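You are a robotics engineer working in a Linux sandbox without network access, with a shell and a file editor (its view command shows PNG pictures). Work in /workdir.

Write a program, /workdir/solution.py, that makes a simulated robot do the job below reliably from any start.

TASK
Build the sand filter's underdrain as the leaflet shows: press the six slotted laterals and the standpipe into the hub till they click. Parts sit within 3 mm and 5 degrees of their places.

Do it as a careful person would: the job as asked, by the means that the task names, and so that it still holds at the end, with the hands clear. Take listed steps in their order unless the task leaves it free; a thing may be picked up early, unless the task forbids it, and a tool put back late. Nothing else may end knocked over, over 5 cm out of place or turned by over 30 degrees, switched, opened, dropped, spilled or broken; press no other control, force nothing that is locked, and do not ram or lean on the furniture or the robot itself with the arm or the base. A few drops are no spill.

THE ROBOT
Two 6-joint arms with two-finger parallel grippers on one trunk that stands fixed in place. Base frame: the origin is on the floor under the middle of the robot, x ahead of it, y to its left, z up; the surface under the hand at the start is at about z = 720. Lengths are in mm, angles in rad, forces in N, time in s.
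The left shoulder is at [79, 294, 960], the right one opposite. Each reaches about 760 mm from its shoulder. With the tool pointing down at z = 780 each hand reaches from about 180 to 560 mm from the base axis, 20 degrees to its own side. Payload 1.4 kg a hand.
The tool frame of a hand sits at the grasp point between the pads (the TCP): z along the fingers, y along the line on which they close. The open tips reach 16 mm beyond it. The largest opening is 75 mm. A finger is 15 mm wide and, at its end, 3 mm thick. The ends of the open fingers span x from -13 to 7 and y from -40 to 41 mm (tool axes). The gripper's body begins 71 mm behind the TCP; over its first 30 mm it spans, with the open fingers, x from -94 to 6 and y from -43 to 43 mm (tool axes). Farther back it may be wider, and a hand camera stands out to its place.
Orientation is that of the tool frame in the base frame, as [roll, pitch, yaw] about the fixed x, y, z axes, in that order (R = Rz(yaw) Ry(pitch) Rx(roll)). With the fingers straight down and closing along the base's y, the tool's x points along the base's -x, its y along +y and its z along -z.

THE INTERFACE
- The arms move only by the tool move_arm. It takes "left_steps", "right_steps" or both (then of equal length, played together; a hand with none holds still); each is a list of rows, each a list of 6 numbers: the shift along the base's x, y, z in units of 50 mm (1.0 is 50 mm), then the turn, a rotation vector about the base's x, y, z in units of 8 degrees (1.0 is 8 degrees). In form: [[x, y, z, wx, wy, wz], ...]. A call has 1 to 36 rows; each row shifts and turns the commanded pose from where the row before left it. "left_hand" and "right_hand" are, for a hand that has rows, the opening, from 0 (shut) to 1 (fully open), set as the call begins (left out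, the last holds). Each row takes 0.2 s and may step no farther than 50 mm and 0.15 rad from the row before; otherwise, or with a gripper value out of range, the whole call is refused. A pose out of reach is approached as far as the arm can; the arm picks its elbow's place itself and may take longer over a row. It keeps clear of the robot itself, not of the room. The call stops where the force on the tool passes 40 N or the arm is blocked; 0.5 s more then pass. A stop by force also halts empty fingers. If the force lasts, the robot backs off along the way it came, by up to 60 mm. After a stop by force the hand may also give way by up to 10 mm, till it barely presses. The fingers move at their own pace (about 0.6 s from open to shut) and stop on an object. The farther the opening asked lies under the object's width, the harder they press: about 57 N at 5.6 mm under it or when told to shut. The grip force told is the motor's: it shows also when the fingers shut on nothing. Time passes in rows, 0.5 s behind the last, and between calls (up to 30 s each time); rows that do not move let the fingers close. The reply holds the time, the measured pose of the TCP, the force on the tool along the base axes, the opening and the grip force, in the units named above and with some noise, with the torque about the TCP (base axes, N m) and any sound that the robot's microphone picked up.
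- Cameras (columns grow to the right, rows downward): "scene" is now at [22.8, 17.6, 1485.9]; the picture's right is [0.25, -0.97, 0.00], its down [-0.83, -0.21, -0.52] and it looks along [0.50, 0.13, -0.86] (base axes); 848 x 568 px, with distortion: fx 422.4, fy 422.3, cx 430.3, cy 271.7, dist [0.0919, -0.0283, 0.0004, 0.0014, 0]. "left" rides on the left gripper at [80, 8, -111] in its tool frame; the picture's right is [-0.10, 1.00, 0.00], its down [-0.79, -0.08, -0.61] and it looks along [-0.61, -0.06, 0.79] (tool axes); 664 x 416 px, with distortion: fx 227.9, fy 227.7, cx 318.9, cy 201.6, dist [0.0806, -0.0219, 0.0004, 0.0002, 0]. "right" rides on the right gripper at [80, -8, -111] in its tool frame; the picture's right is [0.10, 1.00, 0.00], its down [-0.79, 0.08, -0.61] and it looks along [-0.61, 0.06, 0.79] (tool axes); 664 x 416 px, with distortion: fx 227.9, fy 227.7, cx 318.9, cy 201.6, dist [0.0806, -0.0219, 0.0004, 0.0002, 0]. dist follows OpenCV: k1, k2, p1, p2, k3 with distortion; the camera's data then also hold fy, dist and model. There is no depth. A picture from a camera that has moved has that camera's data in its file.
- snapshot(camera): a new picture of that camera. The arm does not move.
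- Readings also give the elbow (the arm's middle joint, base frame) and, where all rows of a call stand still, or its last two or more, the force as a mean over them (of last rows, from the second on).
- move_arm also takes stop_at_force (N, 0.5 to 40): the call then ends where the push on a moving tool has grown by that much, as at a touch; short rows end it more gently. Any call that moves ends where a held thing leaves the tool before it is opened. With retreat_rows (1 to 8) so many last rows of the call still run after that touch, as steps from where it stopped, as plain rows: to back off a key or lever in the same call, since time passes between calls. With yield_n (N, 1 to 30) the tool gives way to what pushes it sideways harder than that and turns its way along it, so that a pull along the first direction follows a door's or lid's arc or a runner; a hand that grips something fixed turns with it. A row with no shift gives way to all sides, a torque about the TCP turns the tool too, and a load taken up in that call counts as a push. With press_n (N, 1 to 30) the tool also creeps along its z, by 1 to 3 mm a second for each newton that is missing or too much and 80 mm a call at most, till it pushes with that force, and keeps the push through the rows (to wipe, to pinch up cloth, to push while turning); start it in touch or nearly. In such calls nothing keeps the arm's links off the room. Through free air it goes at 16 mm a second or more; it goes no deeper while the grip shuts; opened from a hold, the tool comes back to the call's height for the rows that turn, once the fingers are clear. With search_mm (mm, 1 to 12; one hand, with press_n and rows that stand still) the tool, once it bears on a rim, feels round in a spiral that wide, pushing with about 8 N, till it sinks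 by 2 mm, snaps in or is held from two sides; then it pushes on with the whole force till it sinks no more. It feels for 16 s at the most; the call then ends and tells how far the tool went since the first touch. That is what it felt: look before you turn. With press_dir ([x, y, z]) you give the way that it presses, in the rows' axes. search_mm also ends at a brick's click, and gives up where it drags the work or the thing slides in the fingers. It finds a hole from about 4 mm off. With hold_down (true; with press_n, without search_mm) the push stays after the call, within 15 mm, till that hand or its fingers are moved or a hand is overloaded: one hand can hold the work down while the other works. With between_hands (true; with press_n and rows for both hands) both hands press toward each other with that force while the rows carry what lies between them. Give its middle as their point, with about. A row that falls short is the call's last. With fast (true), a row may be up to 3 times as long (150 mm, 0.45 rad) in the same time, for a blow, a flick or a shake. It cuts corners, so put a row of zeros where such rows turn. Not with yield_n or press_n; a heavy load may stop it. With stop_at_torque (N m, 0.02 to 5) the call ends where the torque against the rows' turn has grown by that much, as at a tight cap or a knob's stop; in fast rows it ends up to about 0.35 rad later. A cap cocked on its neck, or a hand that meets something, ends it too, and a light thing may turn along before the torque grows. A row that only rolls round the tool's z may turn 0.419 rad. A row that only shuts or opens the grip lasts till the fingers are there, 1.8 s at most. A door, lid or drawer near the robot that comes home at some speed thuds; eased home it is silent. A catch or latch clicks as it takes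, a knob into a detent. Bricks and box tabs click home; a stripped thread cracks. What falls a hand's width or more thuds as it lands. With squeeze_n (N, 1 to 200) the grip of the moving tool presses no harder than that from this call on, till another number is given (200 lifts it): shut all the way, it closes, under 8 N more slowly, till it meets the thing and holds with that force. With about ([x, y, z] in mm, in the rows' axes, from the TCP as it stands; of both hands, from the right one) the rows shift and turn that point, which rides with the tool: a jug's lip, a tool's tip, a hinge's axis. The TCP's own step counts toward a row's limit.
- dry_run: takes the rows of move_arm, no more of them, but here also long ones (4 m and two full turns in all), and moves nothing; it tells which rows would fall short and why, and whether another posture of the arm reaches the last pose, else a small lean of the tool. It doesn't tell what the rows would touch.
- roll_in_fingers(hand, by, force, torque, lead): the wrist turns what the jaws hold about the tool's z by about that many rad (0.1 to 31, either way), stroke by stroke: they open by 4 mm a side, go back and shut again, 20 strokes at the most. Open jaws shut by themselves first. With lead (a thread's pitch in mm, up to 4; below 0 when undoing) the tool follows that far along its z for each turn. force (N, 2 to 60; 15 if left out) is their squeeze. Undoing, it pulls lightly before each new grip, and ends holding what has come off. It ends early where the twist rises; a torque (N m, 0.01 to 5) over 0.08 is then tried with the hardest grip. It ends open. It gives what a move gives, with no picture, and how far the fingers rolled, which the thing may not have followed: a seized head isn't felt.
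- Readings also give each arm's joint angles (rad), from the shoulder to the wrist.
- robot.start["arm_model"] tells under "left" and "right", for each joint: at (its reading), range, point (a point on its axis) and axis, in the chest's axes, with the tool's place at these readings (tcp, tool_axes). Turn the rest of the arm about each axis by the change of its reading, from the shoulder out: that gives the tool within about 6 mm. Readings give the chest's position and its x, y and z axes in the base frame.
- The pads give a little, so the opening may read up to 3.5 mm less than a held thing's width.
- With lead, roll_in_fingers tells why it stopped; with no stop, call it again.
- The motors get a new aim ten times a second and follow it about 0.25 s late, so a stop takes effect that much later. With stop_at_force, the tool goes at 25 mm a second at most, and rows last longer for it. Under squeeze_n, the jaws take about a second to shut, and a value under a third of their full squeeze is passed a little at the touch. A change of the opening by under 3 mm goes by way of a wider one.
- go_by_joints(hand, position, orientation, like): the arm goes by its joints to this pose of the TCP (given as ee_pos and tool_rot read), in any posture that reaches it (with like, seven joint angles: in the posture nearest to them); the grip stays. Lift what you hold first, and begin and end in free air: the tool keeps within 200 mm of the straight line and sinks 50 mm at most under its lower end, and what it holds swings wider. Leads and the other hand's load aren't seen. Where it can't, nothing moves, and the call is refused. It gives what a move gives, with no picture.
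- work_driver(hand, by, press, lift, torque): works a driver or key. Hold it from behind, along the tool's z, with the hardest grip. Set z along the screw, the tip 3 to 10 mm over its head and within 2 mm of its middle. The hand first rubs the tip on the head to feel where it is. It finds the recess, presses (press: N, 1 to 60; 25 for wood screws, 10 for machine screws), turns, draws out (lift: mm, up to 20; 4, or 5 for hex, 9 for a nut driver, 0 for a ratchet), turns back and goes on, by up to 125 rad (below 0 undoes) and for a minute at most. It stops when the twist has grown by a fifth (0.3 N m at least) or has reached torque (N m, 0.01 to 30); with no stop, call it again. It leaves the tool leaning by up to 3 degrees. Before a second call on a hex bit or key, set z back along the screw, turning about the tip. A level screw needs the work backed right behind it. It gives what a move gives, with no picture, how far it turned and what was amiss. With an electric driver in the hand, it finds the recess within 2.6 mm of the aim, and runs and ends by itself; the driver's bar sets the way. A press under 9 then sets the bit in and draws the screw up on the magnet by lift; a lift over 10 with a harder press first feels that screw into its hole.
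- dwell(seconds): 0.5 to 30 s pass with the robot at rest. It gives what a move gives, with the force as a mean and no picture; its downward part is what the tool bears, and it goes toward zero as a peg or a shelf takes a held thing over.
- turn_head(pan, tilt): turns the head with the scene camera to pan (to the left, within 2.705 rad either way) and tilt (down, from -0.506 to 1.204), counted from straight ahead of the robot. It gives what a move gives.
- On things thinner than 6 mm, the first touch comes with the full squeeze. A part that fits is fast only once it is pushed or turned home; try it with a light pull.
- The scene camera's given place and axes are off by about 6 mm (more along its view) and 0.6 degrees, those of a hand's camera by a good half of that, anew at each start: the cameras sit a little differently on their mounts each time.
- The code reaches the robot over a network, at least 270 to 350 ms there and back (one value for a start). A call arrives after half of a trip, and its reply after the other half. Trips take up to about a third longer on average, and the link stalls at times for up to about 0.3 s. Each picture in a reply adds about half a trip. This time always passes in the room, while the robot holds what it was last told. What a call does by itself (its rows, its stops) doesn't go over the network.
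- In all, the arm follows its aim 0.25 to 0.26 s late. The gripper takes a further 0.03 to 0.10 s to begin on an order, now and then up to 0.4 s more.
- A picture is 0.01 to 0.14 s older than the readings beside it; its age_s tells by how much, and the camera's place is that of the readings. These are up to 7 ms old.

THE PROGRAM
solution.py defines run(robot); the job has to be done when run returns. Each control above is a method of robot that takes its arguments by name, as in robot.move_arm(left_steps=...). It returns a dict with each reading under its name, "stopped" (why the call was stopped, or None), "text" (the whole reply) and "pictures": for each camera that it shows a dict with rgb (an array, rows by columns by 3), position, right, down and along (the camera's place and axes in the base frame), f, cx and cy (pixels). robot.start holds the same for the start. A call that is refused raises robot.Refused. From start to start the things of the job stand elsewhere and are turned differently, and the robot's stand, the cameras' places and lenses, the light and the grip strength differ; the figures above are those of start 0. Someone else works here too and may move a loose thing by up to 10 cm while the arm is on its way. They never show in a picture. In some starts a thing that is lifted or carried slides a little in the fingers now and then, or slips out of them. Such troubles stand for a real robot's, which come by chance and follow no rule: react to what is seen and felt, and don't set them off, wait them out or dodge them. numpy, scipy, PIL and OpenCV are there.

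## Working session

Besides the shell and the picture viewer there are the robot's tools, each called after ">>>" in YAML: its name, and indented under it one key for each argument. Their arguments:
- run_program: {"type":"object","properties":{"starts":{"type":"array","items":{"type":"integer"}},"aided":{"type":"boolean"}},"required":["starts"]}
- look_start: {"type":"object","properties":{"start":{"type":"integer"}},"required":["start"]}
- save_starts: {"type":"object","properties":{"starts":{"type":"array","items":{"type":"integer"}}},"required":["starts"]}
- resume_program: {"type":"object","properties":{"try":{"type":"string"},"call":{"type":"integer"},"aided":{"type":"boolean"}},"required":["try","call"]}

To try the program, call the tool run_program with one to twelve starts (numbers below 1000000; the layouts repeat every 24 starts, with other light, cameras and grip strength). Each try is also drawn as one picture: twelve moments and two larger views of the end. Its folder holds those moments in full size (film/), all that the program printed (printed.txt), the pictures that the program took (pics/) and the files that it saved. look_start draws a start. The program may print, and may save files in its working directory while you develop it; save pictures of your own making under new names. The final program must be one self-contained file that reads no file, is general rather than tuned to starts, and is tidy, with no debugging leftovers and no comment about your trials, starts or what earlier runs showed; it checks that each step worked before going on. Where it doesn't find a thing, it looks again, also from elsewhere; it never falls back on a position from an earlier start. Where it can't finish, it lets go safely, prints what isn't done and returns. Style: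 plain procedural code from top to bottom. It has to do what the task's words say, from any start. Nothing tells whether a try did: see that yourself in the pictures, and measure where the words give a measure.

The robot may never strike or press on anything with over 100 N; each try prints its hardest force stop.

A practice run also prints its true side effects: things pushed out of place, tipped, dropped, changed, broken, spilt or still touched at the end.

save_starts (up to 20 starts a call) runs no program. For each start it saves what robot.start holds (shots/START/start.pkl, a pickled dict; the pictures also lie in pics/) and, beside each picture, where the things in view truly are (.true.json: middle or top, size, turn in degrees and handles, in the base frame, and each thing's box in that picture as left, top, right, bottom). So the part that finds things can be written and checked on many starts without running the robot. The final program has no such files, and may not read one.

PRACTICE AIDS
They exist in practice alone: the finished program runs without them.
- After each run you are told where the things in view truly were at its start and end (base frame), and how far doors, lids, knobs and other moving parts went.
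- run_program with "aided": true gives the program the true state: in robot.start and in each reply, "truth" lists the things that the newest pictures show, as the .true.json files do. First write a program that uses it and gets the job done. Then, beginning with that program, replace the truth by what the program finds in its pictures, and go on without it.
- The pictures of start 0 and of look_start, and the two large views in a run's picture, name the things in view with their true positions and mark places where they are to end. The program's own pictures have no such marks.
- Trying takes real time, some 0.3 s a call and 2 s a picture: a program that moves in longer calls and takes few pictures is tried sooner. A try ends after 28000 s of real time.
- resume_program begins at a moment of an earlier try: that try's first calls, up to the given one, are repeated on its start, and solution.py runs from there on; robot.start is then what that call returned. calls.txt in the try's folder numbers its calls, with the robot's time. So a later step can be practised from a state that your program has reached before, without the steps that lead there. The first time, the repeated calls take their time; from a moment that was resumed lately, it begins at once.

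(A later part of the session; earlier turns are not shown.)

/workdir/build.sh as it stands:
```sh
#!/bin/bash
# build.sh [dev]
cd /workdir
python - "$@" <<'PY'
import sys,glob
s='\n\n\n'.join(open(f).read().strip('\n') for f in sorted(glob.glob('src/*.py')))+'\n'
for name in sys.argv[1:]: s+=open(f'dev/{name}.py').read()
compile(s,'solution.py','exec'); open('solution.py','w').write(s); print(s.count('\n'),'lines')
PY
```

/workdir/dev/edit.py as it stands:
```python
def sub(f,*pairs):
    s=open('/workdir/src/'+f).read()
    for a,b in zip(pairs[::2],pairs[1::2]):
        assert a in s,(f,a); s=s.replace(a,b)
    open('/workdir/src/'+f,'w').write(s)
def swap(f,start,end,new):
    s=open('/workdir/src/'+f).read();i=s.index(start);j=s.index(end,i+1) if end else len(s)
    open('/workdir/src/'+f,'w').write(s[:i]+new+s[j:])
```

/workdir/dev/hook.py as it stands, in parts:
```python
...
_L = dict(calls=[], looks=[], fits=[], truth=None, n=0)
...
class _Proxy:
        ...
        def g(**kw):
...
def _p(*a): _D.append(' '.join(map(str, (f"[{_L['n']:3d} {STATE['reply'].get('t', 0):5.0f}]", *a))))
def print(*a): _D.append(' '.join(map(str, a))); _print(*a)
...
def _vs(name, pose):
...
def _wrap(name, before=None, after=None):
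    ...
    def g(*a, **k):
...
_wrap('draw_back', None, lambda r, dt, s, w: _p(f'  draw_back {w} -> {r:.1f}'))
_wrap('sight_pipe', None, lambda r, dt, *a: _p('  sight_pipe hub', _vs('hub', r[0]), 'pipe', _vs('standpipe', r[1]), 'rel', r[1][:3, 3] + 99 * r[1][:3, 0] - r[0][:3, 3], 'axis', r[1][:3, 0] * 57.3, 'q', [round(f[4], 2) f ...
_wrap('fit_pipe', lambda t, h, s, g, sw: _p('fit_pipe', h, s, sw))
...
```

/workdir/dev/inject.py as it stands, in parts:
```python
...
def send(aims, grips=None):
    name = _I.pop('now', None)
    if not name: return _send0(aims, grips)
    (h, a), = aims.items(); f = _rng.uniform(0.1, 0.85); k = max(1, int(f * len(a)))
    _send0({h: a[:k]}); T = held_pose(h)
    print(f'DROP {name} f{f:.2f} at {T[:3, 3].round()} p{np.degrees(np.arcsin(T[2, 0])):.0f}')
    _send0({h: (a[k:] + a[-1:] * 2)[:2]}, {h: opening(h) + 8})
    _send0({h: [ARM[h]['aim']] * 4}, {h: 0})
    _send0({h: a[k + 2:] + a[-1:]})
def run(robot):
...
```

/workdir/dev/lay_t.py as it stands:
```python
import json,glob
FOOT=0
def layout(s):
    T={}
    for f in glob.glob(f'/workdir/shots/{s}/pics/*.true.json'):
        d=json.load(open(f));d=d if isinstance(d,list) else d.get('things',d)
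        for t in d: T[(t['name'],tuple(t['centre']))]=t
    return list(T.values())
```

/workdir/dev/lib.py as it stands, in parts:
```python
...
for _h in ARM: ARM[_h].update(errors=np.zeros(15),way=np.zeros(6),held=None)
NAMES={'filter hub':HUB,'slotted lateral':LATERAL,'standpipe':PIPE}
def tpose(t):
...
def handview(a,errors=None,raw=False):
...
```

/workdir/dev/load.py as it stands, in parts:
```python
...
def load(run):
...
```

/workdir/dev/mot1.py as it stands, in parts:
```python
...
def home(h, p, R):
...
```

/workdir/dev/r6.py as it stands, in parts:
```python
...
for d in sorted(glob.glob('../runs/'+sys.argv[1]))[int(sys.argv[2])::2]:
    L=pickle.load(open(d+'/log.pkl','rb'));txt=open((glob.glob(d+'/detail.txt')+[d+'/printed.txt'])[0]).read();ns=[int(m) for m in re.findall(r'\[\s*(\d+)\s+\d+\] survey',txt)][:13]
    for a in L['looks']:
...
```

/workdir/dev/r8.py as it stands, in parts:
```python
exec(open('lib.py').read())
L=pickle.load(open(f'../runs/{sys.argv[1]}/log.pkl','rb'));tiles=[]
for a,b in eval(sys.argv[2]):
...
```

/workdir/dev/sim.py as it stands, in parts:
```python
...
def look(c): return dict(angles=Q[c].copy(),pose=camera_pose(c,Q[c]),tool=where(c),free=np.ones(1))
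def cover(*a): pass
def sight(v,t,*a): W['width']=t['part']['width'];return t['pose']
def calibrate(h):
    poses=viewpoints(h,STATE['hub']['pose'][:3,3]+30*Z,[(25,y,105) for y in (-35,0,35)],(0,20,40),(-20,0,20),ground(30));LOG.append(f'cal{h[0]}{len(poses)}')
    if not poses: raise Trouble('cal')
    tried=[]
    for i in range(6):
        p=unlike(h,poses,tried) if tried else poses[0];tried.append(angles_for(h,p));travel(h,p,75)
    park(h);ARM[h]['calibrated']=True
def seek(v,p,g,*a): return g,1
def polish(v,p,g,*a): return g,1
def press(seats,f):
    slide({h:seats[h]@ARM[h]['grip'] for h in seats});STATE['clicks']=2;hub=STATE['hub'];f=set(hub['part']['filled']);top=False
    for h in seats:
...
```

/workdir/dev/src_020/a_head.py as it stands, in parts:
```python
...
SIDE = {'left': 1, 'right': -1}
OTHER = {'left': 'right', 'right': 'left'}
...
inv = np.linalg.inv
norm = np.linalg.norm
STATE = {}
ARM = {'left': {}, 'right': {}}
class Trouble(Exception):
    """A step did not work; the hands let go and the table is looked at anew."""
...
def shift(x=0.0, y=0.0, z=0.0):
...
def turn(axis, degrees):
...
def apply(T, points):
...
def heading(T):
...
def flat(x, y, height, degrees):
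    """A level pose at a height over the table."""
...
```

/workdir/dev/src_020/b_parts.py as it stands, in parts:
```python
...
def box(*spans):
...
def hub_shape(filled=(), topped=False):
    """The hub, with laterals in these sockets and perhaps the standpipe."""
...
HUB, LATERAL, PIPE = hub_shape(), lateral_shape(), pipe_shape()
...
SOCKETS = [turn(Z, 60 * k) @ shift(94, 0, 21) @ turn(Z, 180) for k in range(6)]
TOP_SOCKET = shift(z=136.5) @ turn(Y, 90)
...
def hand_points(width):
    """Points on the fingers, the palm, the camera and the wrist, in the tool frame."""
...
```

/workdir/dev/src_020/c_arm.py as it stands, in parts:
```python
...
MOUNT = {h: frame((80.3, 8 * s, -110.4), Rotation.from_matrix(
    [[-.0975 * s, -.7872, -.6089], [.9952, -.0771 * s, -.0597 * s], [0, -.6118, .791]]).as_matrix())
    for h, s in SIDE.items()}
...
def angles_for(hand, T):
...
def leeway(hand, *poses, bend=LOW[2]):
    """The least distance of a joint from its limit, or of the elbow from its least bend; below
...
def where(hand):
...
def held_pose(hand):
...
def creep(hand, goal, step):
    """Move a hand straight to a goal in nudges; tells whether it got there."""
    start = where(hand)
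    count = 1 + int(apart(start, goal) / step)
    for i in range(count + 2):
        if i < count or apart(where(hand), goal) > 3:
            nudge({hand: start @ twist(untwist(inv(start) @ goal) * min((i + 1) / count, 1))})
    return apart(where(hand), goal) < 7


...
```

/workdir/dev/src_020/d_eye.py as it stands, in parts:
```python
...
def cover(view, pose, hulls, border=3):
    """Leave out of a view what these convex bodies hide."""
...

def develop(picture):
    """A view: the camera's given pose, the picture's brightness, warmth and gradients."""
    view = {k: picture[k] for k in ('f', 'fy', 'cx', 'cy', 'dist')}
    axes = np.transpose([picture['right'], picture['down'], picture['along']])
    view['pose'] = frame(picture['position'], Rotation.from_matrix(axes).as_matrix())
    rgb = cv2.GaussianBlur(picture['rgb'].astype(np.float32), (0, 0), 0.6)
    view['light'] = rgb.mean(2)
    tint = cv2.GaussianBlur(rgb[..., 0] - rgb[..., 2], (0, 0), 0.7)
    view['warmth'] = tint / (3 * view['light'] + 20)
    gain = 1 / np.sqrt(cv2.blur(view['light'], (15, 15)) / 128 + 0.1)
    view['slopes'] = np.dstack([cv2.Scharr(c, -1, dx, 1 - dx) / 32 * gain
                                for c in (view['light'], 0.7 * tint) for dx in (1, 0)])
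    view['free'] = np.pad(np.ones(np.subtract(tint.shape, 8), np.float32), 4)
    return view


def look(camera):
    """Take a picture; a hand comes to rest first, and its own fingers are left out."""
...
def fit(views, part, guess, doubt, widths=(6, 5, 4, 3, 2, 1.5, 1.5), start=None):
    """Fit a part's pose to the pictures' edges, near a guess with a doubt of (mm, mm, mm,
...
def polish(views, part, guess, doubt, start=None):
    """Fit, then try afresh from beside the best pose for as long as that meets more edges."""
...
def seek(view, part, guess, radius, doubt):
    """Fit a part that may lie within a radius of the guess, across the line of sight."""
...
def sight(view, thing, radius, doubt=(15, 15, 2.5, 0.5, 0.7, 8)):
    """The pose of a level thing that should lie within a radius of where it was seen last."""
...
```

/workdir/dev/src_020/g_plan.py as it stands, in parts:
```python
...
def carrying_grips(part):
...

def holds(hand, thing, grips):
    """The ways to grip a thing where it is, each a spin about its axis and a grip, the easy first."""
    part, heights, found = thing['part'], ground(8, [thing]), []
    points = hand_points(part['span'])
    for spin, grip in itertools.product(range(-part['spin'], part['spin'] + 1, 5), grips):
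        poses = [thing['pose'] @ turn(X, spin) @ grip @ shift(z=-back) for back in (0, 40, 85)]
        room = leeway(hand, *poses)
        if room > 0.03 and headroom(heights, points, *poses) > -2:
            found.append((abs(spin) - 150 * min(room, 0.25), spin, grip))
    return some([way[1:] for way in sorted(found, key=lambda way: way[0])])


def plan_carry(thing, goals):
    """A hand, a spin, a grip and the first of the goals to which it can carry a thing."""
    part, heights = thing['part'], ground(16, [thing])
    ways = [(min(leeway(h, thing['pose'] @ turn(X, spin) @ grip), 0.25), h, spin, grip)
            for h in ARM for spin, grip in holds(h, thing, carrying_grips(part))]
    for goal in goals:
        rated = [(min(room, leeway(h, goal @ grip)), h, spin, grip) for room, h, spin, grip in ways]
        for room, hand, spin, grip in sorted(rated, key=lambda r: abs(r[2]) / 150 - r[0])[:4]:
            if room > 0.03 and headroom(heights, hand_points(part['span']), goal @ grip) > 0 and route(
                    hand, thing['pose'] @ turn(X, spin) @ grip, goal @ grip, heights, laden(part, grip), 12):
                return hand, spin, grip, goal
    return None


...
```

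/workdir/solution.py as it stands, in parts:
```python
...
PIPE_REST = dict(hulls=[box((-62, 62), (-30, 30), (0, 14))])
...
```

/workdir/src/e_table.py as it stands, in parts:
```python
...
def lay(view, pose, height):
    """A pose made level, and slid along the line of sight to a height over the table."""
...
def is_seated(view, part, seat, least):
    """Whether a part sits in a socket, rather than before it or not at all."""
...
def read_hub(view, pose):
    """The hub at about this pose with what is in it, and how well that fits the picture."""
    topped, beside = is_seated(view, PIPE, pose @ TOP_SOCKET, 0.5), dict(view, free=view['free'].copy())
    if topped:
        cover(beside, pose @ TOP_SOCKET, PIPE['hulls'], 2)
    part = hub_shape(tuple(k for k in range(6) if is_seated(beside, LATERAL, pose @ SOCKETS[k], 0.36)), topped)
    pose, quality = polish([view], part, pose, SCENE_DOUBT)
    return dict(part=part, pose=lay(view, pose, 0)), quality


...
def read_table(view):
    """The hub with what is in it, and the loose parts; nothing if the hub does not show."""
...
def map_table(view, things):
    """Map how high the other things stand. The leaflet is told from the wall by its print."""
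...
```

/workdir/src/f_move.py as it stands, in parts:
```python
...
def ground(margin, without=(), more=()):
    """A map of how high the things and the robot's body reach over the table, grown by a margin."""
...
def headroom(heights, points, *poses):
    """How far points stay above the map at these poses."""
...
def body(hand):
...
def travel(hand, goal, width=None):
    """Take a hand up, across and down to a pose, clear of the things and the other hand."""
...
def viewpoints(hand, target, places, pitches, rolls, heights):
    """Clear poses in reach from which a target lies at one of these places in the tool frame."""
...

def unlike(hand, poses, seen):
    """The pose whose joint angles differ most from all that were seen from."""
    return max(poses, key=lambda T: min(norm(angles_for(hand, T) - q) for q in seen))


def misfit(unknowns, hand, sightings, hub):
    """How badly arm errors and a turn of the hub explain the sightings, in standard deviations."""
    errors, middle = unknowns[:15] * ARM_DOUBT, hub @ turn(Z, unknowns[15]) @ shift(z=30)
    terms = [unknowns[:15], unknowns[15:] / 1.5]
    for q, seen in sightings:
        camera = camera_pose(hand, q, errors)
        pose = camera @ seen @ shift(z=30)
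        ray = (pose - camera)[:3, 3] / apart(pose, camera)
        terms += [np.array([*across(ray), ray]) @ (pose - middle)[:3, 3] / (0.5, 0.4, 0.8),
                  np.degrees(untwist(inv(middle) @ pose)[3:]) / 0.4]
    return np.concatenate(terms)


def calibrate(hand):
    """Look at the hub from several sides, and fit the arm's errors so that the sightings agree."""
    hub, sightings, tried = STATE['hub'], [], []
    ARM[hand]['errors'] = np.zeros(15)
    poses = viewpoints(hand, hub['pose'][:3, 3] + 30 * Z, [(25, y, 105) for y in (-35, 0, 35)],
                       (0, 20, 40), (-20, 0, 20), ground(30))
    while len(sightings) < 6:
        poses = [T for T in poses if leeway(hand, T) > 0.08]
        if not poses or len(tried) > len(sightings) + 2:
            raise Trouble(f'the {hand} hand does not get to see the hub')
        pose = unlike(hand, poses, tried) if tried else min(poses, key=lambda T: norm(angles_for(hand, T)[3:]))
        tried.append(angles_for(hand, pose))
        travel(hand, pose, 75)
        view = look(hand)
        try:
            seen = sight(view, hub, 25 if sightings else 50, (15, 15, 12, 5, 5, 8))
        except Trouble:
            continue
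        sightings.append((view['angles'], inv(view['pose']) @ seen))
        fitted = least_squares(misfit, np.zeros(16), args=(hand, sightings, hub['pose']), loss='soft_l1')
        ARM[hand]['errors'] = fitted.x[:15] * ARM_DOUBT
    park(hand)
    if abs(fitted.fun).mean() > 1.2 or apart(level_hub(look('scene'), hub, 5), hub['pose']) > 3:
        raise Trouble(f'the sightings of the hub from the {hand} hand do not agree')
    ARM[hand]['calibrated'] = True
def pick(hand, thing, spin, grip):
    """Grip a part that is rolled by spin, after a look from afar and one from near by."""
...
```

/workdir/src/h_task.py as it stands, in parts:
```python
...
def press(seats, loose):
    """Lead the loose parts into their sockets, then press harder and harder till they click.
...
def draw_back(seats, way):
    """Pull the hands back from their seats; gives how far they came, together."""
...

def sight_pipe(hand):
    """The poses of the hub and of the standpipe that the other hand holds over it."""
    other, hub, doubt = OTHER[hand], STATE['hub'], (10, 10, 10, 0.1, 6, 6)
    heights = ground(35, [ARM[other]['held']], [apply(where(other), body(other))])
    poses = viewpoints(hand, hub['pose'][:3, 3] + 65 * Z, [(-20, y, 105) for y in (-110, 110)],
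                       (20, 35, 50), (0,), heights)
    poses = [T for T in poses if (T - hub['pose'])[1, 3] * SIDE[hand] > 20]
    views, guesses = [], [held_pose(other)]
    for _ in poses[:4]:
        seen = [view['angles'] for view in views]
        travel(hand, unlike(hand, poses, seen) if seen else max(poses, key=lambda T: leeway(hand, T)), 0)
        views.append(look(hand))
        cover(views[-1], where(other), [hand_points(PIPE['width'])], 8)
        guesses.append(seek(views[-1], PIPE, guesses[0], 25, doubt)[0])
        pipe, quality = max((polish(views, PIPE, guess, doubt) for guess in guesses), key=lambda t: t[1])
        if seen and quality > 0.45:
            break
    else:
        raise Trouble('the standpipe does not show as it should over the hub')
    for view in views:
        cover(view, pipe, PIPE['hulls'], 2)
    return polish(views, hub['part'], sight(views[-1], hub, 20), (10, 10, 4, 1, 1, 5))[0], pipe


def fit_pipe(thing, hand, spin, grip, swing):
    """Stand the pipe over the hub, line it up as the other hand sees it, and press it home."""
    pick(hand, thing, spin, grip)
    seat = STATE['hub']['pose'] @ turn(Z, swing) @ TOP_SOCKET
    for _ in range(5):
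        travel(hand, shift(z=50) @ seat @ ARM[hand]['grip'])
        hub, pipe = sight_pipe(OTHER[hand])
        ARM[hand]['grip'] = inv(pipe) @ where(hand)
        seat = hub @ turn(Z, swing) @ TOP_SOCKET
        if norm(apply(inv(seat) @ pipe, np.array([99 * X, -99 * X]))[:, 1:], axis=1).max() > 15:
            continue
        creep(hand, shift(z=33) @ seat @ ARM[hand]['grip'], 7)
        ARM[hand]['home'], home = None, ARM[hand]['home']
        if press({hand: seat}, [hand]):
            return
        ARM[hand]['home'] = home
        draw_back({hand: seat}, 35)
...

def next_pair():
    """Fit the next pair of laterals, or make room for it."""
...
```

View /tmp/a.png

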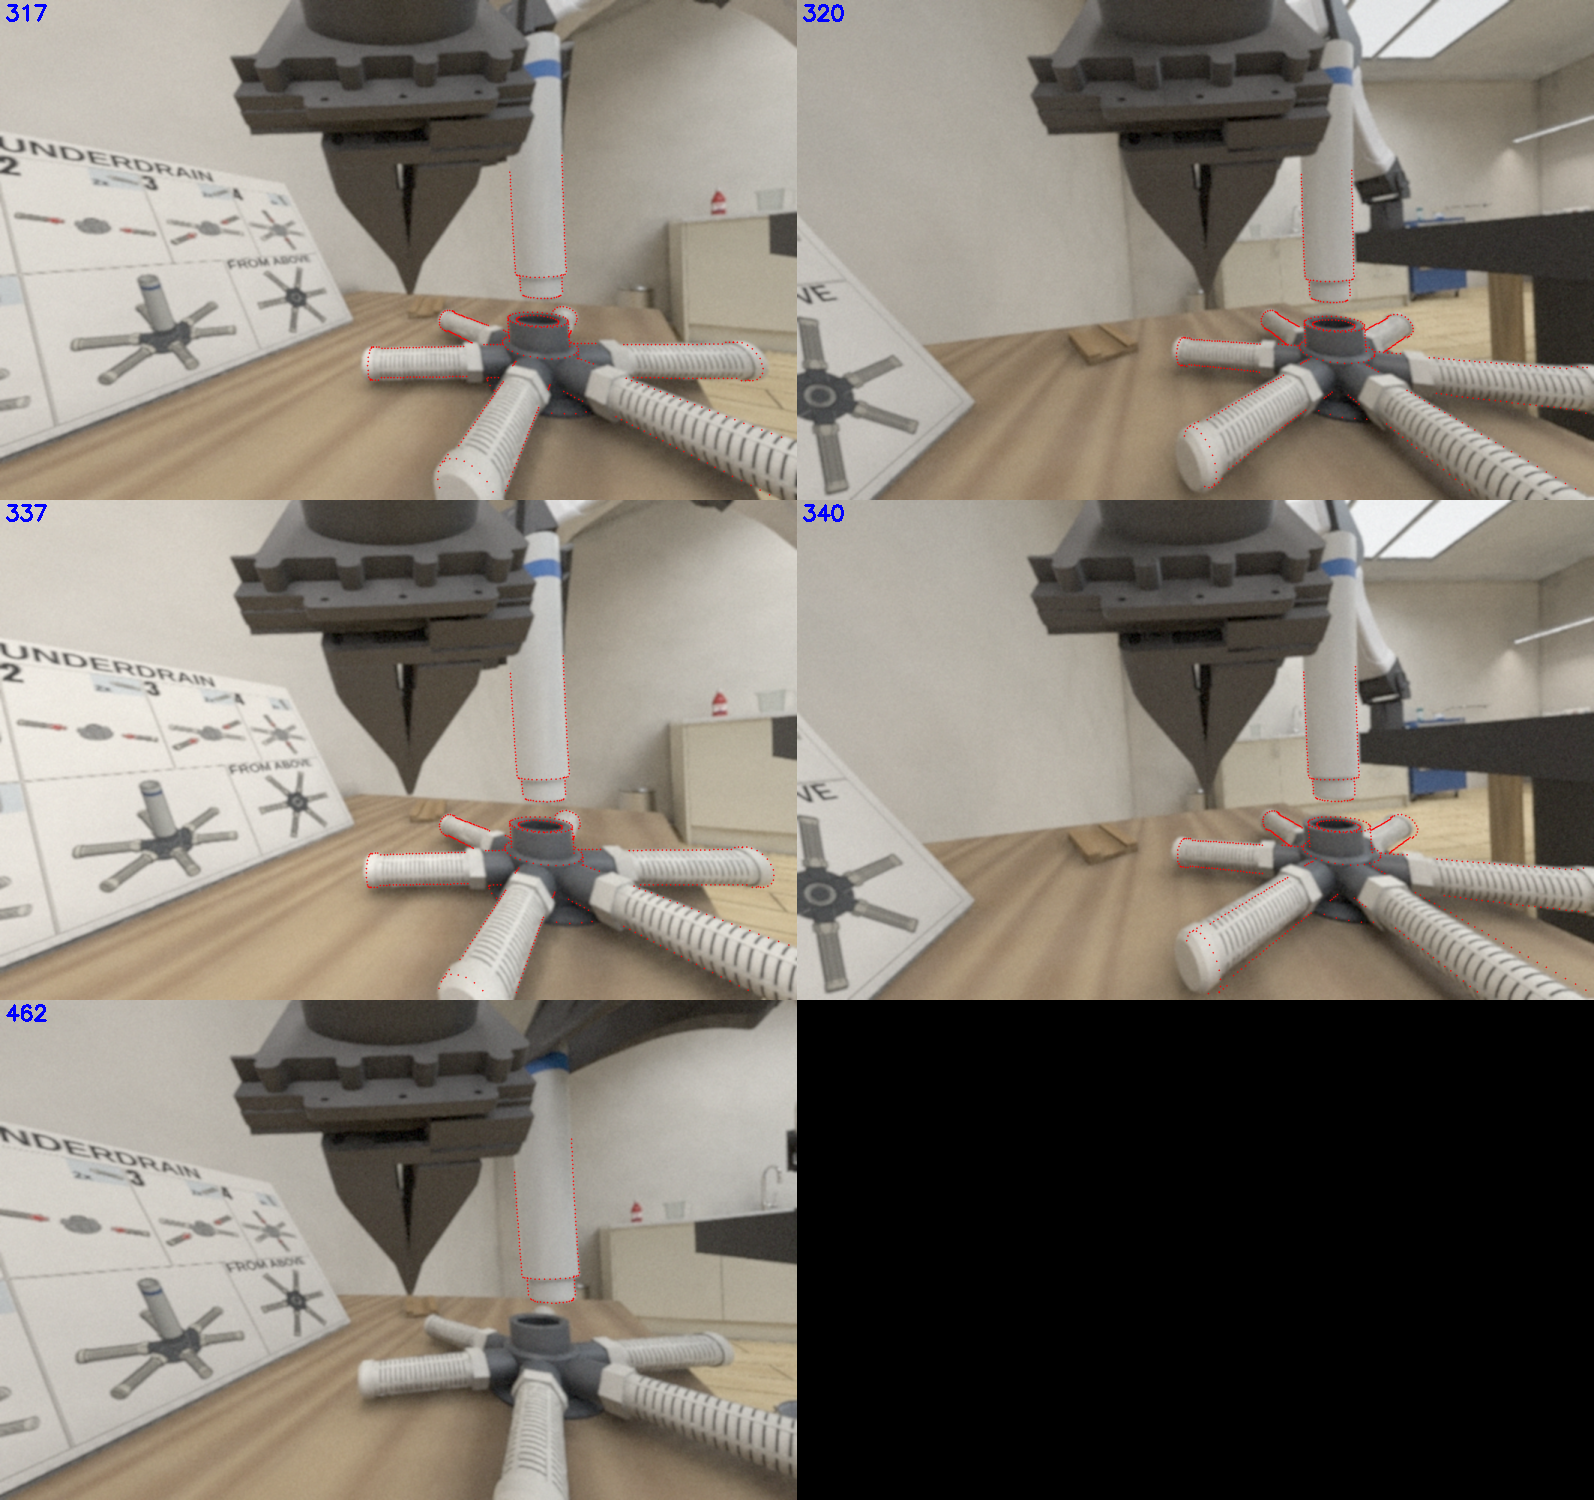

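```bash
cd /workdir/dev; cat > r9.py <<'E'
exec(open('lib.py').read())
import re
np.set_printoptions(precision=1,suppress=True,linewidth=200)
def things_of(a):
    T=a['truth'];return T['things'] if isinstance(T,dict) else T
E=[]
for d in sorted(glob.glob('../runs/02[05]*'))[int(sys.argv[1])::2]:
    L=pickle.load(open(d+'/log.pkl','rb'));txt=open(d+'/detail.txt').read();ns=[int(m) for m in re.findall(r'\[\s*(\d+)\s+\d+\]   sight_pipe',txt)]
    for n in ns:
        fits=[f for f in L['fits'] if f[0]==n];oh=fits[-1];op=max([f for f in fits if f[1]=='standpipe'],key=lambda f:f[4]);k=len(oh[6])
        looks=[l for l in L['looks'] if l['n']<=n][-k:];T=things_of(looks[-1]);tp=[t for t in T if t['name']=='standpipe'][0];th=[t for t in T if t['name']=='filter hub'][0]
        true=np.subtract(tp['centre'],th['centre'])+[0,0,29]
        sv=[f for f in L['fits'] if f[0]<n and f[1]=='hub' and f[6][0][2,3]>1300 and f[4]>.54][-1];hub=dict(part=hub_shape(tuple(range(6))),pose=lay(dict(pose=sv[6][0]),sv[3],0))
        views=[];h=looks[0]['cam'];o=OTHER[h];STATE['reply']=looks[0]['r'];ARM[o].update(looks[0]['arm'][o]);qs=[]
        guesses=[held_pose(o)];doubt=(10,10,10,.1,6,6)
        for l in looks:
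            v=handview(l,l['arm'][h]['errors']);cover(v,where(o),[hand_points(PIPE['width'])],8)
            b=dict(v,free=v['free'].copy());cover(b,guesses[0],PIPE['hulls'],8)
            try: seen=sight(b,hub,20,(15,15,5,1,1,8))
            except Trouble: print('lost');continue
            qs.append(fit([b],hub['part'],seen,(1,1,1,1,1,1),(1.5,))[1])
            v['pose']=shift(*(apply(hub['pose'],57*Z)-apply(seen,57*Z)))@v['pose'];views.append(v)
            guesses.append(seek(v,PIPE,guesses[0],25,doubt)[0])
        p,q=max((polish(views,PIPE,g,doubt) for g in guesses),key=lambda t:t[1])
        eo=(op[3]-oh[3])[:3,3]-true;en=(p-hub['pose'])[:3,3]-true;tip=(apply(p,99*X)-hub['pose'][:3,3])-(apply(op[3],99*X)-oh[3][:3,3])
        b=[np.degrees(np.arctan2(*(v['pose']-hub['pose'])[1::-1,3])) for v in views]
        print(d[-11:],n,'old',eo,f'{op[4]:.2f} new',en,f'{q:.2f}','dtip',tip,'hq',np.round(np.array(qs)*100),'bear',np.round(b),flush=True)
E
export OMP_NUM_THREADS=1 OPENBLAS_NUM_THREADS=1; (timeout 570 python r9.py 0 > /tmp/s0.txt 2>&1 & timeout 570 python r9.py 1 > /tmp/s1.txt 2>&1; wait); cat /tmp/s0.txt /tmp/s1.txt | sort
```

```text
/020_start8 292 old [-0.4  1.9  0. ] 0.79 new [-0.7  1.1 -0.9] 0.78 dtip [-0.4 -0.6 -1. ] hq [59. 68.] bear [102.  54.]
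020_start10 290 old [-1.2  1.7  0.5] 0.58 new [-1.3  2.9  0.2] 0.57 dtip [ 0.1  0.2 -0.1] hq [66. 66.] bear [103.  72.]
020_start11 286 old [0.3 1.8 0.6] 0.67 new [-0.1  1.4  0. ] 0.72 dtip [ 0.1  0.2 -0.6] hq [70. 71.] bear [98. 50.]
020_start12 408 old [-2.2  1.3  0.9] 0.59 new [-0.7  1.9 -0.5] 0.69 dtip [ 1.  -0.  -1.3] hq [62. 70.] bear [101.  53.]
020_start14 289 old [ 0.2 -0.4  0.3] 0.77 new [0.2 0.2 0.2] 0.64 dtip [-0.   0.3 -0.1] hq [66. 63.] bear [103.  59.]
020_start15 327 old [0.3 0.1 0.7] 0.72 new [ 0.3  0.5 -0.6] 0.74 dtip [ 0.1  0.4 -1.2] hq [68. 62.] bear [101.  56.]
020_start16 322 old [-0.9  0.6  1.1] 0.63 new [-0.7  0.8 -0.1] 0.66 dtip [ 0.3 -0.4 -1.2] hq [60. 68.] bear [104.  57.]
020_start18 316 old [-2.1  5.2 -0.2] 0.57 new [-2.5  7.8  0.1] 0.54 dtip [ 0.4 -2.   0.7] hq [64. 67.] bear [102. 108.]
020_start20 316 old [-0.4 -2.4 -1.5] 0.69 new [ 0.1 -2.5 -1.5] 0.61 dtip [ 0.5 -1.2  0.1] hq [59. 57.] bear [99. 84.]
020_start20 336 old [-1.1  4.3 -1.1] 0.48 new [-0.9  6.1 -1.1] 0.47 dtip [ 0.2 -2.   0.2] hq [59. 63.] bear [ 99. 106.]
020_start21 268 old [0.8 1.8 0.3] 0.72 new [ 0.9  2.  -1. ] 0.73 dtip [ 1.   1.5 -1.3] hq [66. 65.] bear [69. 55.]
020_start23 308 old [1.3 2.1 1.3] 0.69 new [0.9 1.7 0.7] 0.73 dtip [-0.2 -0.1 -0.6] hq [65. 70.] bear [86. 53.]
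025_start26 320 old [-1.9 -2.5  0.8] 0.64 new [-1.2 -0.  -0.3] 0.60 dtip [ 0.5  2.1 -1. ] hq [53. 51.] bear [103.  58.]
025_start26 340 old [-0.7 -8.4 -2.4] 0.56 new [-1.4  0.2 -1. ] 0.62 dtip [-0.9  7.6  1.5] hq [55. 52.] bear [103.  58.]
025_start26 360 old [-0.2 -8.9 -2.7] 0.54 new [-1.  -0.4 -1.3] 0.65 dtip [-1.   7.4  1.4] hq [53. 54.] bear [103.  58.]
025_start26 380 old [-0.1 -7.  -2.4] 0.53 new [-0.5  0.1 -1.1] 0.63 dtip [-1.   7.8  1.2] hq [54. 53.] bear [103.  58.]
025_start26 400 old [-0.6 -7.2 -3.2] 0.50 new [-1.2 -0.4 -2.1] 0.67 dtip [-1.   7.8  1. ] hq [53. 53.] bear [103.  58.]
025_start26 519 old [-1.8 -3.1 -0. ] 0.55 new [-2.2 -1.7 -0.9] 0.50 dtip [ 0.4 -0.2 -0.9] hq [53. 55.] bear [ 78. 123.]
025_start28 378 old [-0.8 -1.8 -0.8] 0.55 new [-0.6 -1.  -1.4] 0.62 dtip [ 0.8  1.8 -0.7] hq [65. 65.] bear [108.  63.]
025_start29 358 old [0.1 2.3 1.4] 0.61 new [0.1 1.9 0.3] 0.78 dtip [ 0.2 -0.3 -1.2] hq [69. 72.] bear [86. 54.]
025_start30 431 old [-0.8 -1.   0.5] 0.67 new [-0.5 -1.1  0.1] 0.64 dtip [-0.2  0.9 -0.5] hq [64. 66.] bear [109.  79.]
025_start31 347 old [-1.   1.   0.7] 0.56 new [-0.8  0.8 -0.4] 0.77 dtip [ 0.4 -0.1 -1.1] hq [66. 68.] bear [84. 52.]
025_start33 359 old [-1.8 -0.4  0.9] 0.60 new [0.2 1.8 0.1] 0.77 dtip [ 1.   0.6 -0.5] hq [69. 69.] bear [88. 57.]
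025_start33 366 old [-1.4  1.5  0.6] 0.68 new [-0.7  2.3 -0. ] 0.82 dtip [ 0.7  0.7 -0.6] hq [70. 68.] bear [87. 57.]
025_start42 345 old [-0.9  1.4  0.7] 0.56 new [-0.4  1.1 -1.2] 0.76 dtip [ 1.9  1.4 -1.9] hq [62. 64.] bear [100.  55.]
```

```bash
cd /workdir/dev; python - <<'E'
import sys; sys.path.insert(0,'/workdir/dev')
from edit import *
swap('f_move.py','def unlike(','def misfit(','''def unlike(poses, seen, trait):
    """The pose that differs most in a trait from all those seen from."""
    return max(poses, key=lambda T: min(norm(trait(T) - trait(S)) for S in seen))


''')
sub('f_move.py','''        pose = unlike(hand, poses, tried) if tried else min(poses, key=lambda T: norm(angles_for(hand, T)[3:]))
        tried.append(angles_for(hand, pose))
        travel(hand, pose, 75)
''','''        tried.append(unlike(poses, tried, lambda T: angles_for(hand, T)) if tried else
                     min(poses, key=lambda T: norm(angles_for(hand, T)[3:])))
        travel(hand, tried[-1], 75)
''')
swap('h_task.py','def sight_pipe(','def next_pair(','''def sight_pipe(hand):
    """The pose of the standpipe that the other hand holds over the hub, seen from two sides or
    more. Each view is shifted so that it has the hub's top socket in its place."""
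    other, hub, doubt = OTHER[hand], STATE['hub'], (10, 10, 10, 0.1, 6, 6)
    mouth, heights = apply(hub['pose'], 57 * Z), ground(35, [ARM[other]['held']], [apply(where(other), body(other))])
    poses = viewpoints(hand, mouth + 8 * Z, box([-20], (-135, -110, 110, 135), [105]), (20, 35, 50), [0], heights)
    poses = [T for T in poses if (T - hub['pose'])[1, 3] * SIDE[hand] > 20]
    tried, views, guesses = [], [], [held_pose(other)]

    def side(T):
        ray = (T @ MOUNT[hand])[:3, 3] - mouth
        return ray / norm(ray) * (1, 1, 0.4)

    for _ in poses[:4]:
        tried.append(unlike(poses, tried or [max(poses, key=lambda T: leeway(hand, T))], side))
        travel(hand, tried[-1], 0)
        view = look(hand)
        cover(view, where(other), [hand_points(PIPE['width'])], 8)
        seen = sight(beside(view, guesses[0], PIPE, 8), hub, 20, (15, 15, 5, 1, 1, 8))
        views.append(dict(view, pose=shift(*mouth - apply(seen, 57 * Z)) @ view['pose']))
        guesses.append(seek(views[-1], PIPE, guesses[0], 25, doubt)[0])
        pipe, quality = max((polish(views, PIPE, guess, doubt) for guess in guesses), key=lambda t: t[1])
        if len(views) > 1 and quality > 0.48:
            return pipe
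    raise Trouble('the standpipe does not show as it should over the hub')


def fit_pipe(thing, hand, spin, grip, swing):
    """Stand the pipe over the hub, line it up as the other hand sees it, and press it home."""
    pick(hand, thing, spin, grip)
    seat = STATE['hub']['pose'] @ turn(Z, swing) @ TOP_SOCKET
    for aside in ((0, 0), (0, 0), (2, 0), (-2, 0), (0, 2), (0, -2)):
        travel(hand, shift(z=50) @ seat @ ARM[hand]['grip'])
        pipe = shift(*aside) @ sight_pipe(OTHER[hand])
        ARM[hand]['grip'] = inv(pipe) @ where(hand)
        if norm(apply(inv(seat) @ pipe, np.array([99 * X, -99 * X]))[:, 1:], axis=1).max() > 15:
            continue
        creep(hand, shift(z=33) @ seat @ ARM[hand]['grip'], 7)
        ARM[hand]['home'], home = None, ARM[hand]['home']
        if press({hand: seat}, [hand]):
            return
        ARM[hand]['home'] = home
        draw_back({hand: seat}, 35)
    raise Trouble('the standpipe does not click home')


''')
sub('d_eye.py','''def develop(picture):''','''def beside(view, pose, part, border):
    """A copy of a view that leaves out a part."""
    view = dict(view, free=view['free'].copy())
    cover(view, pose, part['hulls'], border)
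    return view


def develop(picture):''')
sub('e_table.py','''    topped, beside = is_seated(view, PIPE, pose @ TOP_SOCKET, 0.5), dict(view, free=view['free'].copy())
    if topped:
        cover(beside, pose @ TOP_SOCKET, PIPE['hulls'], 2)
    part = hub_shape(tuple(k for k in range(6) if is_seated(beside, LATERAL, pose @ SOCKETS[k], 0.36)), topped)
''','''    topped = is_seated(view, PIPE, pose @ TOP_SOCKET, 0.5)
    around = beside(view, pose @ TOP_SOCKET, PIPE, 2) if topped else view
    part = hub_shape(tuple(k for k in range(6) if is_seated(around, LATERAL, pose @ SOCKETS[k], 0.36)), topped)
''')
s=open('hook.py').read()
i=s.index("_wrap('sight_pipe'");j=s.index("\n",i)
s=s[:i]+"""_wrap('sight_pipe', None, lambda r, dt, *a: _p('  sight_pipe hub', _vs('hub', STATE['hub']['pose']), 'pipe', _vs('standpipe', r), 'rel', r[:3, 3] + 99 * r[:3, 0] - STATE['hub']['pose'][:3, 3], 'axis', r[:3, 0] * 57.3, 'q', [float(round(f[4], 2)) for f in _L['fits'][-3:]], 'bear', [round(np.degrees(np.arctan2(*(v - r)[1::-1, 3]))) for v in _L['fits'][-1][6]]))"""+s[j:]
open('hook.py','w').write(s)
s=open('sim.py').read()
s=s.replace("p=unlike(h,poses,tried) if tried else poses[0];tried.append(angles_for(h,p))","p=unlike(poses,tried,lambda T:angles_for(h,T)) if tried else poses[0];tried.append(p)").replace("def cover(*a): pass","def cover(*a): pass\ndef beside(v,*a): return v").replace("def polish(v,p,g,*a): return g,1","""def polish(v,p,g,*a):
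    if p is PIPE and len(v)==2 and not LOG[-1].startswith('b'): LOG.append('b%s'%[round(np.degrees(np.arctan2(*(x['pose']-g)[1::-1,3]))) for x in v])
    return g,1""")
open('sim.py','w').write(s)
E
cat > r10.py <<'E'
exec(open('lib.py').read())
L=pickle.load(open(f'../runs/{sys.argv[1]}/log.pkl','rb'))
first=[a for a in L['looks'] if a['cam']=='scene'][0]
v=develop(first['pic']);th=read_table(v);map_table(v,th)
a=[a for a in L['looks'] if a['cam']=='scene' and a['n']<=int(sys.argv[2])][-1]
v=develop(a['pic']);th=read_table(v);map_table(v,th);STATE['things']=th;STATE['hub']=th[0];STATE.update(failures=0,dice=np.random.default_rng(0))
for h in ARM: ARM[h].update(a['arm'][h])
H=ground(0);im=cv2.applyColorMap(np.uint8(np.clip(H,0,255)),cv2.COLORMAP_JET);im[cv2.morphologyEx(STATE['table'],cv2.MORPH_GRADIENT,np.ones((2,2)))>0]=255;im=cv2.resize(im,None,fx=2,fy=2,interpolation=0)
cv2.imwrite('/tmp/a.png',np.hstack([im[::-1,::-1][:,100:600],cv2.resize(a['pic']['rgb'][:400,250:700,::-1],(562,500))]))
pipe=th[-1];print(pipe['pose'][:3,3],heading(pipe['pose']))
heights=ground(8,[pipe]);pts=hand_points(51)
for h in ARM:
    R=[]
    for spin,grip in itertools.product(range(-70,71,5),carrying_grips(PIPE)):
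        P=[pipe['pose']@turn(X,spin)@grip@shift(z=-b) for b in (0,40,85)];R.append((round(leeway(h,*P),2),round(headroom(heights,pts,*P)),spin,grip[0,3],round(np.degrees(np.arcsin(grip[0,2])))))
    print(h,sorted([r for r in R if r[0]>.03],key=lambda r:-r[1])[:5],sorted([r for r in R if r[1]>-2],key=lambda r:-r[0])[:5])
E
python r10.py 025_start37 342
```

```text
[677.11  58.37 740.  ] 137.03120381008284
left [] [(np.float64(-0.19), -1, -30, np.float64(0.0), 0), (np.float64(-0.19), -1, -30, np.float64(-45.0), 0), (np.float64(-0.19), -1, -30, np.float64(45.0), 0), (np.float64(-0.19), -1, -30, np.float64(-86.0), 0), (np.float64(-0.19), -1, -30, np.float64(70.0), 0)]
right [(np.float64(0.07), -6, -45, np.float64(0.0), 0), (np.float64(0.14), -7, -50, np.float64(0.0), 0), (np.float64(0.05), -7, -50, np.float64(-45.0), 0), (np.float64(0.05), -7, -50, np.float64(45.0), 0), (np.float64(0.11), -7, -50, np.float64(70.0), 0)] [(np.float64(-0.19), -1, -30, np.float64(0.0), 0), (np.float64(-0.19), -1, -30, np.float64(0.0), 0), (np.float64(-0.19), -1, -30, np.float64(-45.0), 0), (np.float64(-0.19), -1, -30, np.float64(-45.0), 0), (np.float64(-0.19), -1, -30, np.float64(45.0), 0)]
```

View /tmp/a.png

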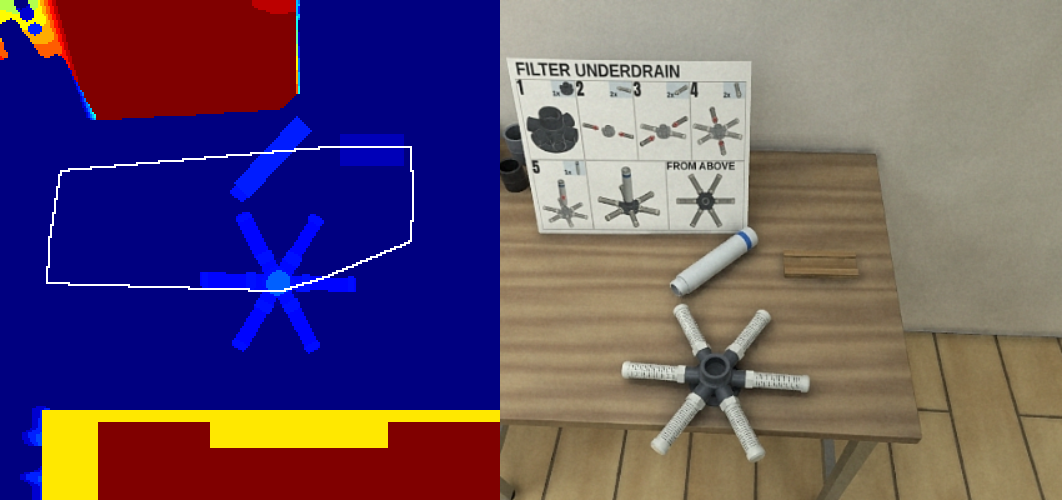

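```bash
cd /workdir/dev; cat > r11.py <<'E'
exec(open('lib.py').read())
for y in (-240,-160,-60,40):
    row=[]
    for x in range(600,790,20):
        P=flat(x,y,20,90);best=None
        for spin in range(0,-75,-5):
            if any(leeway('right',*[P@turn(X,spin)@g@shift(z=-b) for b in (0,40,85)])>.03 for g in carrying_grips(PIPE)): best=spin;break
        row.append(f"{x}:{best}")
    print(y,*row)
E
python r11.py; python - <<'E'
import os,sys;os.chdir('/workdir/dev');sys.path.insert(0,'.')
import lay_t
print(sorted((t['centre'][0],t['centre'][1]) for s in range(24) for t in lay_t.layout(s) if t['name']=='standpipe'))
E
```

```text
-240 600:-5 620:-10 640:-15 660:-20 680:-25 700:-30 720:-35 740:-40 760:-45 780:-50
-160 600:-5 620:-10 640:-15 660:-20 680:-25 700:-30 720:-35 740:-40 760:-45 780:-50
-60 600:-5 620:-10 640:-15 660:-20 680:-25 700:-30 720:-35 740:-40 760:-50 780:-55
40 600:-5 620:-10 640:-20 660:-25 680:-30 700:-35 720:-40 740:-50 760:-60 780:None
[(536.0, -358.0), (553.0, -226.0), (559.0, -17.0), (561.0, -139.0), (578.0, -265.0), (581.0, -220.0), (592.0, -306.0), (606.0, -203.0), (607.0, -142.0), (610.0, -56.0), (615.0, -160.0), (628.0, -153.0), (638.0, -79.0), (641.0, -351.0), (646.0, -325.0), (651.0, -140.0), (652.0, -196.0), (659.0, -161.0), (702.0, -256.0), (702.0, -156.0), (720.0, -188.0), (738.0, -149.0), (744.0, -179.0), (766.0, -239.0)]
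```

```bash
cd /workdir/dev; python - <<'E'
import sys; sys.path.insert(0,'/workdir/dev')
from edit import *
sub('g_plan.py','''def holds(hand, thing, grips):
    """The ways to grip a thing where it is, each a spin about its axis and a grip, the easy first."""
    part, heights, found = thing['part'], ground(8, [thing]), []
''','''def holds(hand, thing, grips, graze=0):
    """The ways to grip a thing where it is, each a spin about its axis and a grip, the easy first.
    The soft arm may have to give way to the table by graze."""
    part, heights, found = thing['part'], ground(8, [thing]), []
    heights[heights == 0] = -graze
''','''    ways = [(min(leeway(h, thing['pose'] @ turn(X, spin) @ grip), 0.25), h, spin, grip)
            for h in ARM for spin, grip in holds(h, thing, carrying_grips(part))]
''','''    for graze in (0, 3, 6):
        ways = [(min(leeway(h, thing['pose'] @ turn(X, spin) @ grip), 0.25), h, spin, grip)
                for h in ARM for spin, grip in holds(h, thing, carrying_grips(part), graze)]
        if ways:
            break
''')
E
sed -n '/^\[29[0-9]/p;/^\[3[012][0-9]/p' ../runs/025_start30/detail.txt | cut -c1-170; python a1.py 025_start30 314 321 | cut -c1-200; sed -n '/^\[ *9[0-9]/p;/^\[1[012][0-9]/p' ../runs/025_start33/detail.txt | cut -c1-170 | head -24
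```

```text
[293   698]   sight lateral q0.79 moved [-4.7 -1.2  0.3] err [ 0.1 -4.1  0.3] yaw -0.2 ttilt 90
[297   703]   sight lateral q0.83 moved [-0.1 -0.4 -0.3] err [-0.1 -4.5  0. ] yaw -0.2 ttilt 90
[303   712]   creep right True [-3.4 -0.6 -3.3]
[304   714]   opening 24.0
[312   731]   creep left True [ 1.  -1.3  1.6]
[312   731]   line_up left q0.79 [-0.2 -0.3 -1.9  0.   0.5  0.1] bore [-2.3  0. ]
[321   748]   creep right False [-4.7 -2.  -6.1]
[321   748] put_down left [673.6 422.9 742.8] h-157 p-35.0
[329   766] put_down right [ 602.9 -312.8  742. ] h157 p-25.2
314 r 1 aim-q [  5  26  12 -15 -23 -18] dq [ 0  0  0 -2  0  0] daim [0 0 0 0 0 0] way [ 1  1  1 -1 -1 -1] F [0.4, 0.2, 2.6] 
316 r 3 aim-q [  2  21  -9 -14   6  13] dq [ 21  16 -21  -2   1  10] daim [ 18  12 -42  -2  30  40] way [ 1  1 -1 -1  1  1] F [-6.9, -2.5, 2.2] 
317 r 3 aim-q [  3  22  -9 -13  14  15] dq [ 14   7 -12  -2   2  28] daim [ 15   8 -12  -1  10  30] way [ 1  1 -1 -1  1  1] F [-6.5, -2.1, 0.9] 
318 r 3 aim-q [  1  30 -20 -11   8  10] dq [21  5 -7  0 18 26] daim [ 19  14 -18   2  13  21] way [ 1  1 -1 -1  1  1] F [-5.0, -2.7, 2.3] 
319 r 3 aim-q [ 3 22 -9 -7  5  9] dq [ 14  31 -42  -1   3  13] daim [ 16  22 -31   3   0  13] way [ 1  1 -1 -1  1  1] F [-7.1, -3.5, 1.4] 
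320 r 3 aim-q [  5 -24  16  -7   1   8] dq [ 0 -1  7  3  0  1] daim [  2 -46  32   4  -3   0] way [ 1 -1  1 -1  1  1] F [4.4, 0.9, -1.5] 
321 r 3 aim-q [  3 -32   7  -6  -2   7] dq [ 3 -2 14  0  0  0] daim [  2 -11   5   1  -3  -1] way [ 1 -1  1 -1  1  1] F [6.3, 1.8, -1.7] 
[ 91   243]   creep right True [ 0.  -2.3  0.1]
[ 92   245]   opening 23.8
[101   261]   creep left True [ 3.1 -0.9  2.2]
[101   261]   line_up left q0.78 [ 0.3 -0.1 -1.3  0.  -0.2 -0.2] bore [0.  0.2]
[104   267] put_down left [512.  379.6 744. ] h156 p-25.1
[115   296] survey 7.1s () False 8 hub [359.4  79.1 720. ] h14 p0.0 err [8.4 4.1 0. ] yaw -0.0 ttilt 0 q0.39
[115   296] pick left lateral [527.6 374.3 734. ] h-26 p0.0 spin 0 grip [-12.   0.   8.]
[120   316] survey 6.9s () False 8 hub [359.4  79.2 720. ] h14 p0.0 err [8.4 4.2 0. ] yaw -0.1 ttilt 0 q0.37
[120   316] pick left lateral [584.8 368.2 734. ] h-24 p0.0 spin 0 grip [-12.   0.   8.]
[123   330]   sight lateral q0.78 moved [-5.3  0.4  2.2] err [9.5 7.6 2.2] yaw -0.2 ttilt 90
[126   333]   sight lateral q0.81 moved [-0.8 -0.2  0.4] err [8.8 7.4 2.6] yaw -0.1 ttilt 90
```

```bash
cd /workdir/dev; sed -i 's/for i in range(count + 2):/for i in range(count + 4):/' ../src/c_arm.py; cat > res.py <<'E'
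# python res.py RUN N 'inject settings' : build solution.py that resumes RUN at call N with its state
exec(open('lib.py').read())
import base64,subprocess,zlib
L=pickle.load(open(f'../runs/{sys.argv[1]}/log.pkl','rb'));n=int(sys.argv[2])
first=[a for a in L['looks'] if a['cam']=='scene'][0]
v=develop(first['pic']);th=read_table(v);map_table(v,th)
blob=base64.b64encode(zlib.compress(pickle.dumps((L['calls'][n-1][3],STATE['table'],[r['pose'] for r in STATE['rests']])))).decode()
open('res_state.py','w').write(f'''
import base64 as _b, zlib as _z
_lg0 = let_go
def let_go():
    if 'table' not in STATE:
        arm, STATE['table'], rests = _pk.loads(_z.decompress(_b.b64decode("{blob}")))
        STATE['rests'] = [dict(part=PIPE_REST, pose=p) for p in rests]
        for h in ARM: ARM[h].update(arm[h], home=None)
        {sys.argv[3] if len(sys.argv)>3 else "_I.update(hub=0, lateral=0, standpipe=0)"}
    _lg0()
''')
subprocess.run(['/workdir/build.sh','hook','inject','res_state'])
E
sed -i 's/f = _rng.uniform(0.1, 0.85)/f = _I.get("f") or _rng.uniform(0.1, 0.85)/' inject.py; grep -B1 -m1 fit_pipe ../runs/025_start30/detail.txt ../runs/025_start28/detail.txt | cut -c1-100; python res.py 025_start30 388 "_I.update(hub=0,lateral=0,standpipe=1,f=0.27)"; sed -n 385,392p ../runs/025_start30/calls.txt
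```

```text
../runs/025_start30/detail.txt-[393   909] survey 4.7s (0, 1, 2, 3, 4, 5) False 2 hub [496.2  63.8 7
../runs/025_start30/detail.txt:[393   909] fit_pipe right -55 150
--
../runs/025_start28/detail.txt-[342   797] survey 5.8s (0, 1, 2, 3, 4, 5) False 2 hub [434.   82.2 7
../runs/025_start28/detail.txt:[342   797] fit_pipe right -65 240
1386 lines
385 885.7 s move_arm
386 887.0 s move_arm
387 888.9 s move_arm
388 891.1 s move_arm
389 893.0 s move_arm
390 895.2 s move_arm
391 901.7 s move_arm
392 909.2 s move_arm
```

```bash
cd /workdir/dev; python res.py 025_start30 392 "_I.update(hub=0,lateral=0,standpipe=1,f=0.27)"
```

```text
1386 lines
```

>>> resume_program:
  try: "025_start30"
  call: 392
  aided: true

```text
start 30: the program ran to its end; ended at 1043 s after 57 calls; force stops 0; side effects: none; picture: runs/026_start30/film.png
truly, at the start (base frame, mm): filter hub middle [551.0, 118.0, 749.0], turned -4.0 degrees; slotted lateral middle [682.0, 424.0, 734.0], turned -67.0 degrees; slotted lateral middle [557.0, 317.0, 734.0], turned -87.0 degrees; slotted lateral middle [524.0, 244.0, 734.0], turned -75.0 degrees; slotted lateral middle [501.0, -123.0, 734.0], turned -62.0 degrees; slotted lateral middle [508.0, -221.0, 734.0], turned -74.0 degrees; slotted lateral middle [614.0, -313.0, 734.0], turned -113.0 degrees; standpipe middle [766.0, -239.0, 748.0], turned -11.0 degrees; hinge pin middle [433.0, 676.0, 730.0], turned -90.0 degrees; hose cuff middle [535.0, 660.0, 748.0], turned -90.0 degrees; vacuum head wheel middle [656.0, 600.0, 748.0], turned -90.0 degrees; vacuum head wheel middle [654.0, 660.0, 748.0], turned -90.0 degrees; wheel rest middle [655.0, 690.0, 725.0], turned -90.0 degrees; vacuum head wheel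 middle [656.0, 720.0, 748.0], turned -90.0 degrees
truly, at the end (base frame, mm): filter hub middle [492.0, 63.0, 749.0], turned -151.0 degrees; slotted lateral middle [493.0, 158.0, 741.0], turned 179.0 degrees; slotted lateral middle [574.0, 109.0, 741.0], turned 119.0 degrees; slotted lateral middle [572.0, 15.0, 741.0], turned 59.0 degrees; slotted lateral middle [411.0, 112.0, 741.0], turned -121.0 degrees; slotted lateral middle [409.0, 18.0, 741.0], turned -61.0 degrees; slotted lateral middle [490.0, -31.0, 741.0], turned -1.0 degrees; standpipe middle [492.0, 63.0, 859.0], turned -53.0 degrees; hinge pin middle [433.0, 676.0, 730.0], turned -90.0 degrees
DROP standpipe f0.27 at [ 712. -270.  756.] p-4
Trouble: the standpipe slipped out of the right hand
6 of the 6 laterals are in the hub, and the standpipe is.
```

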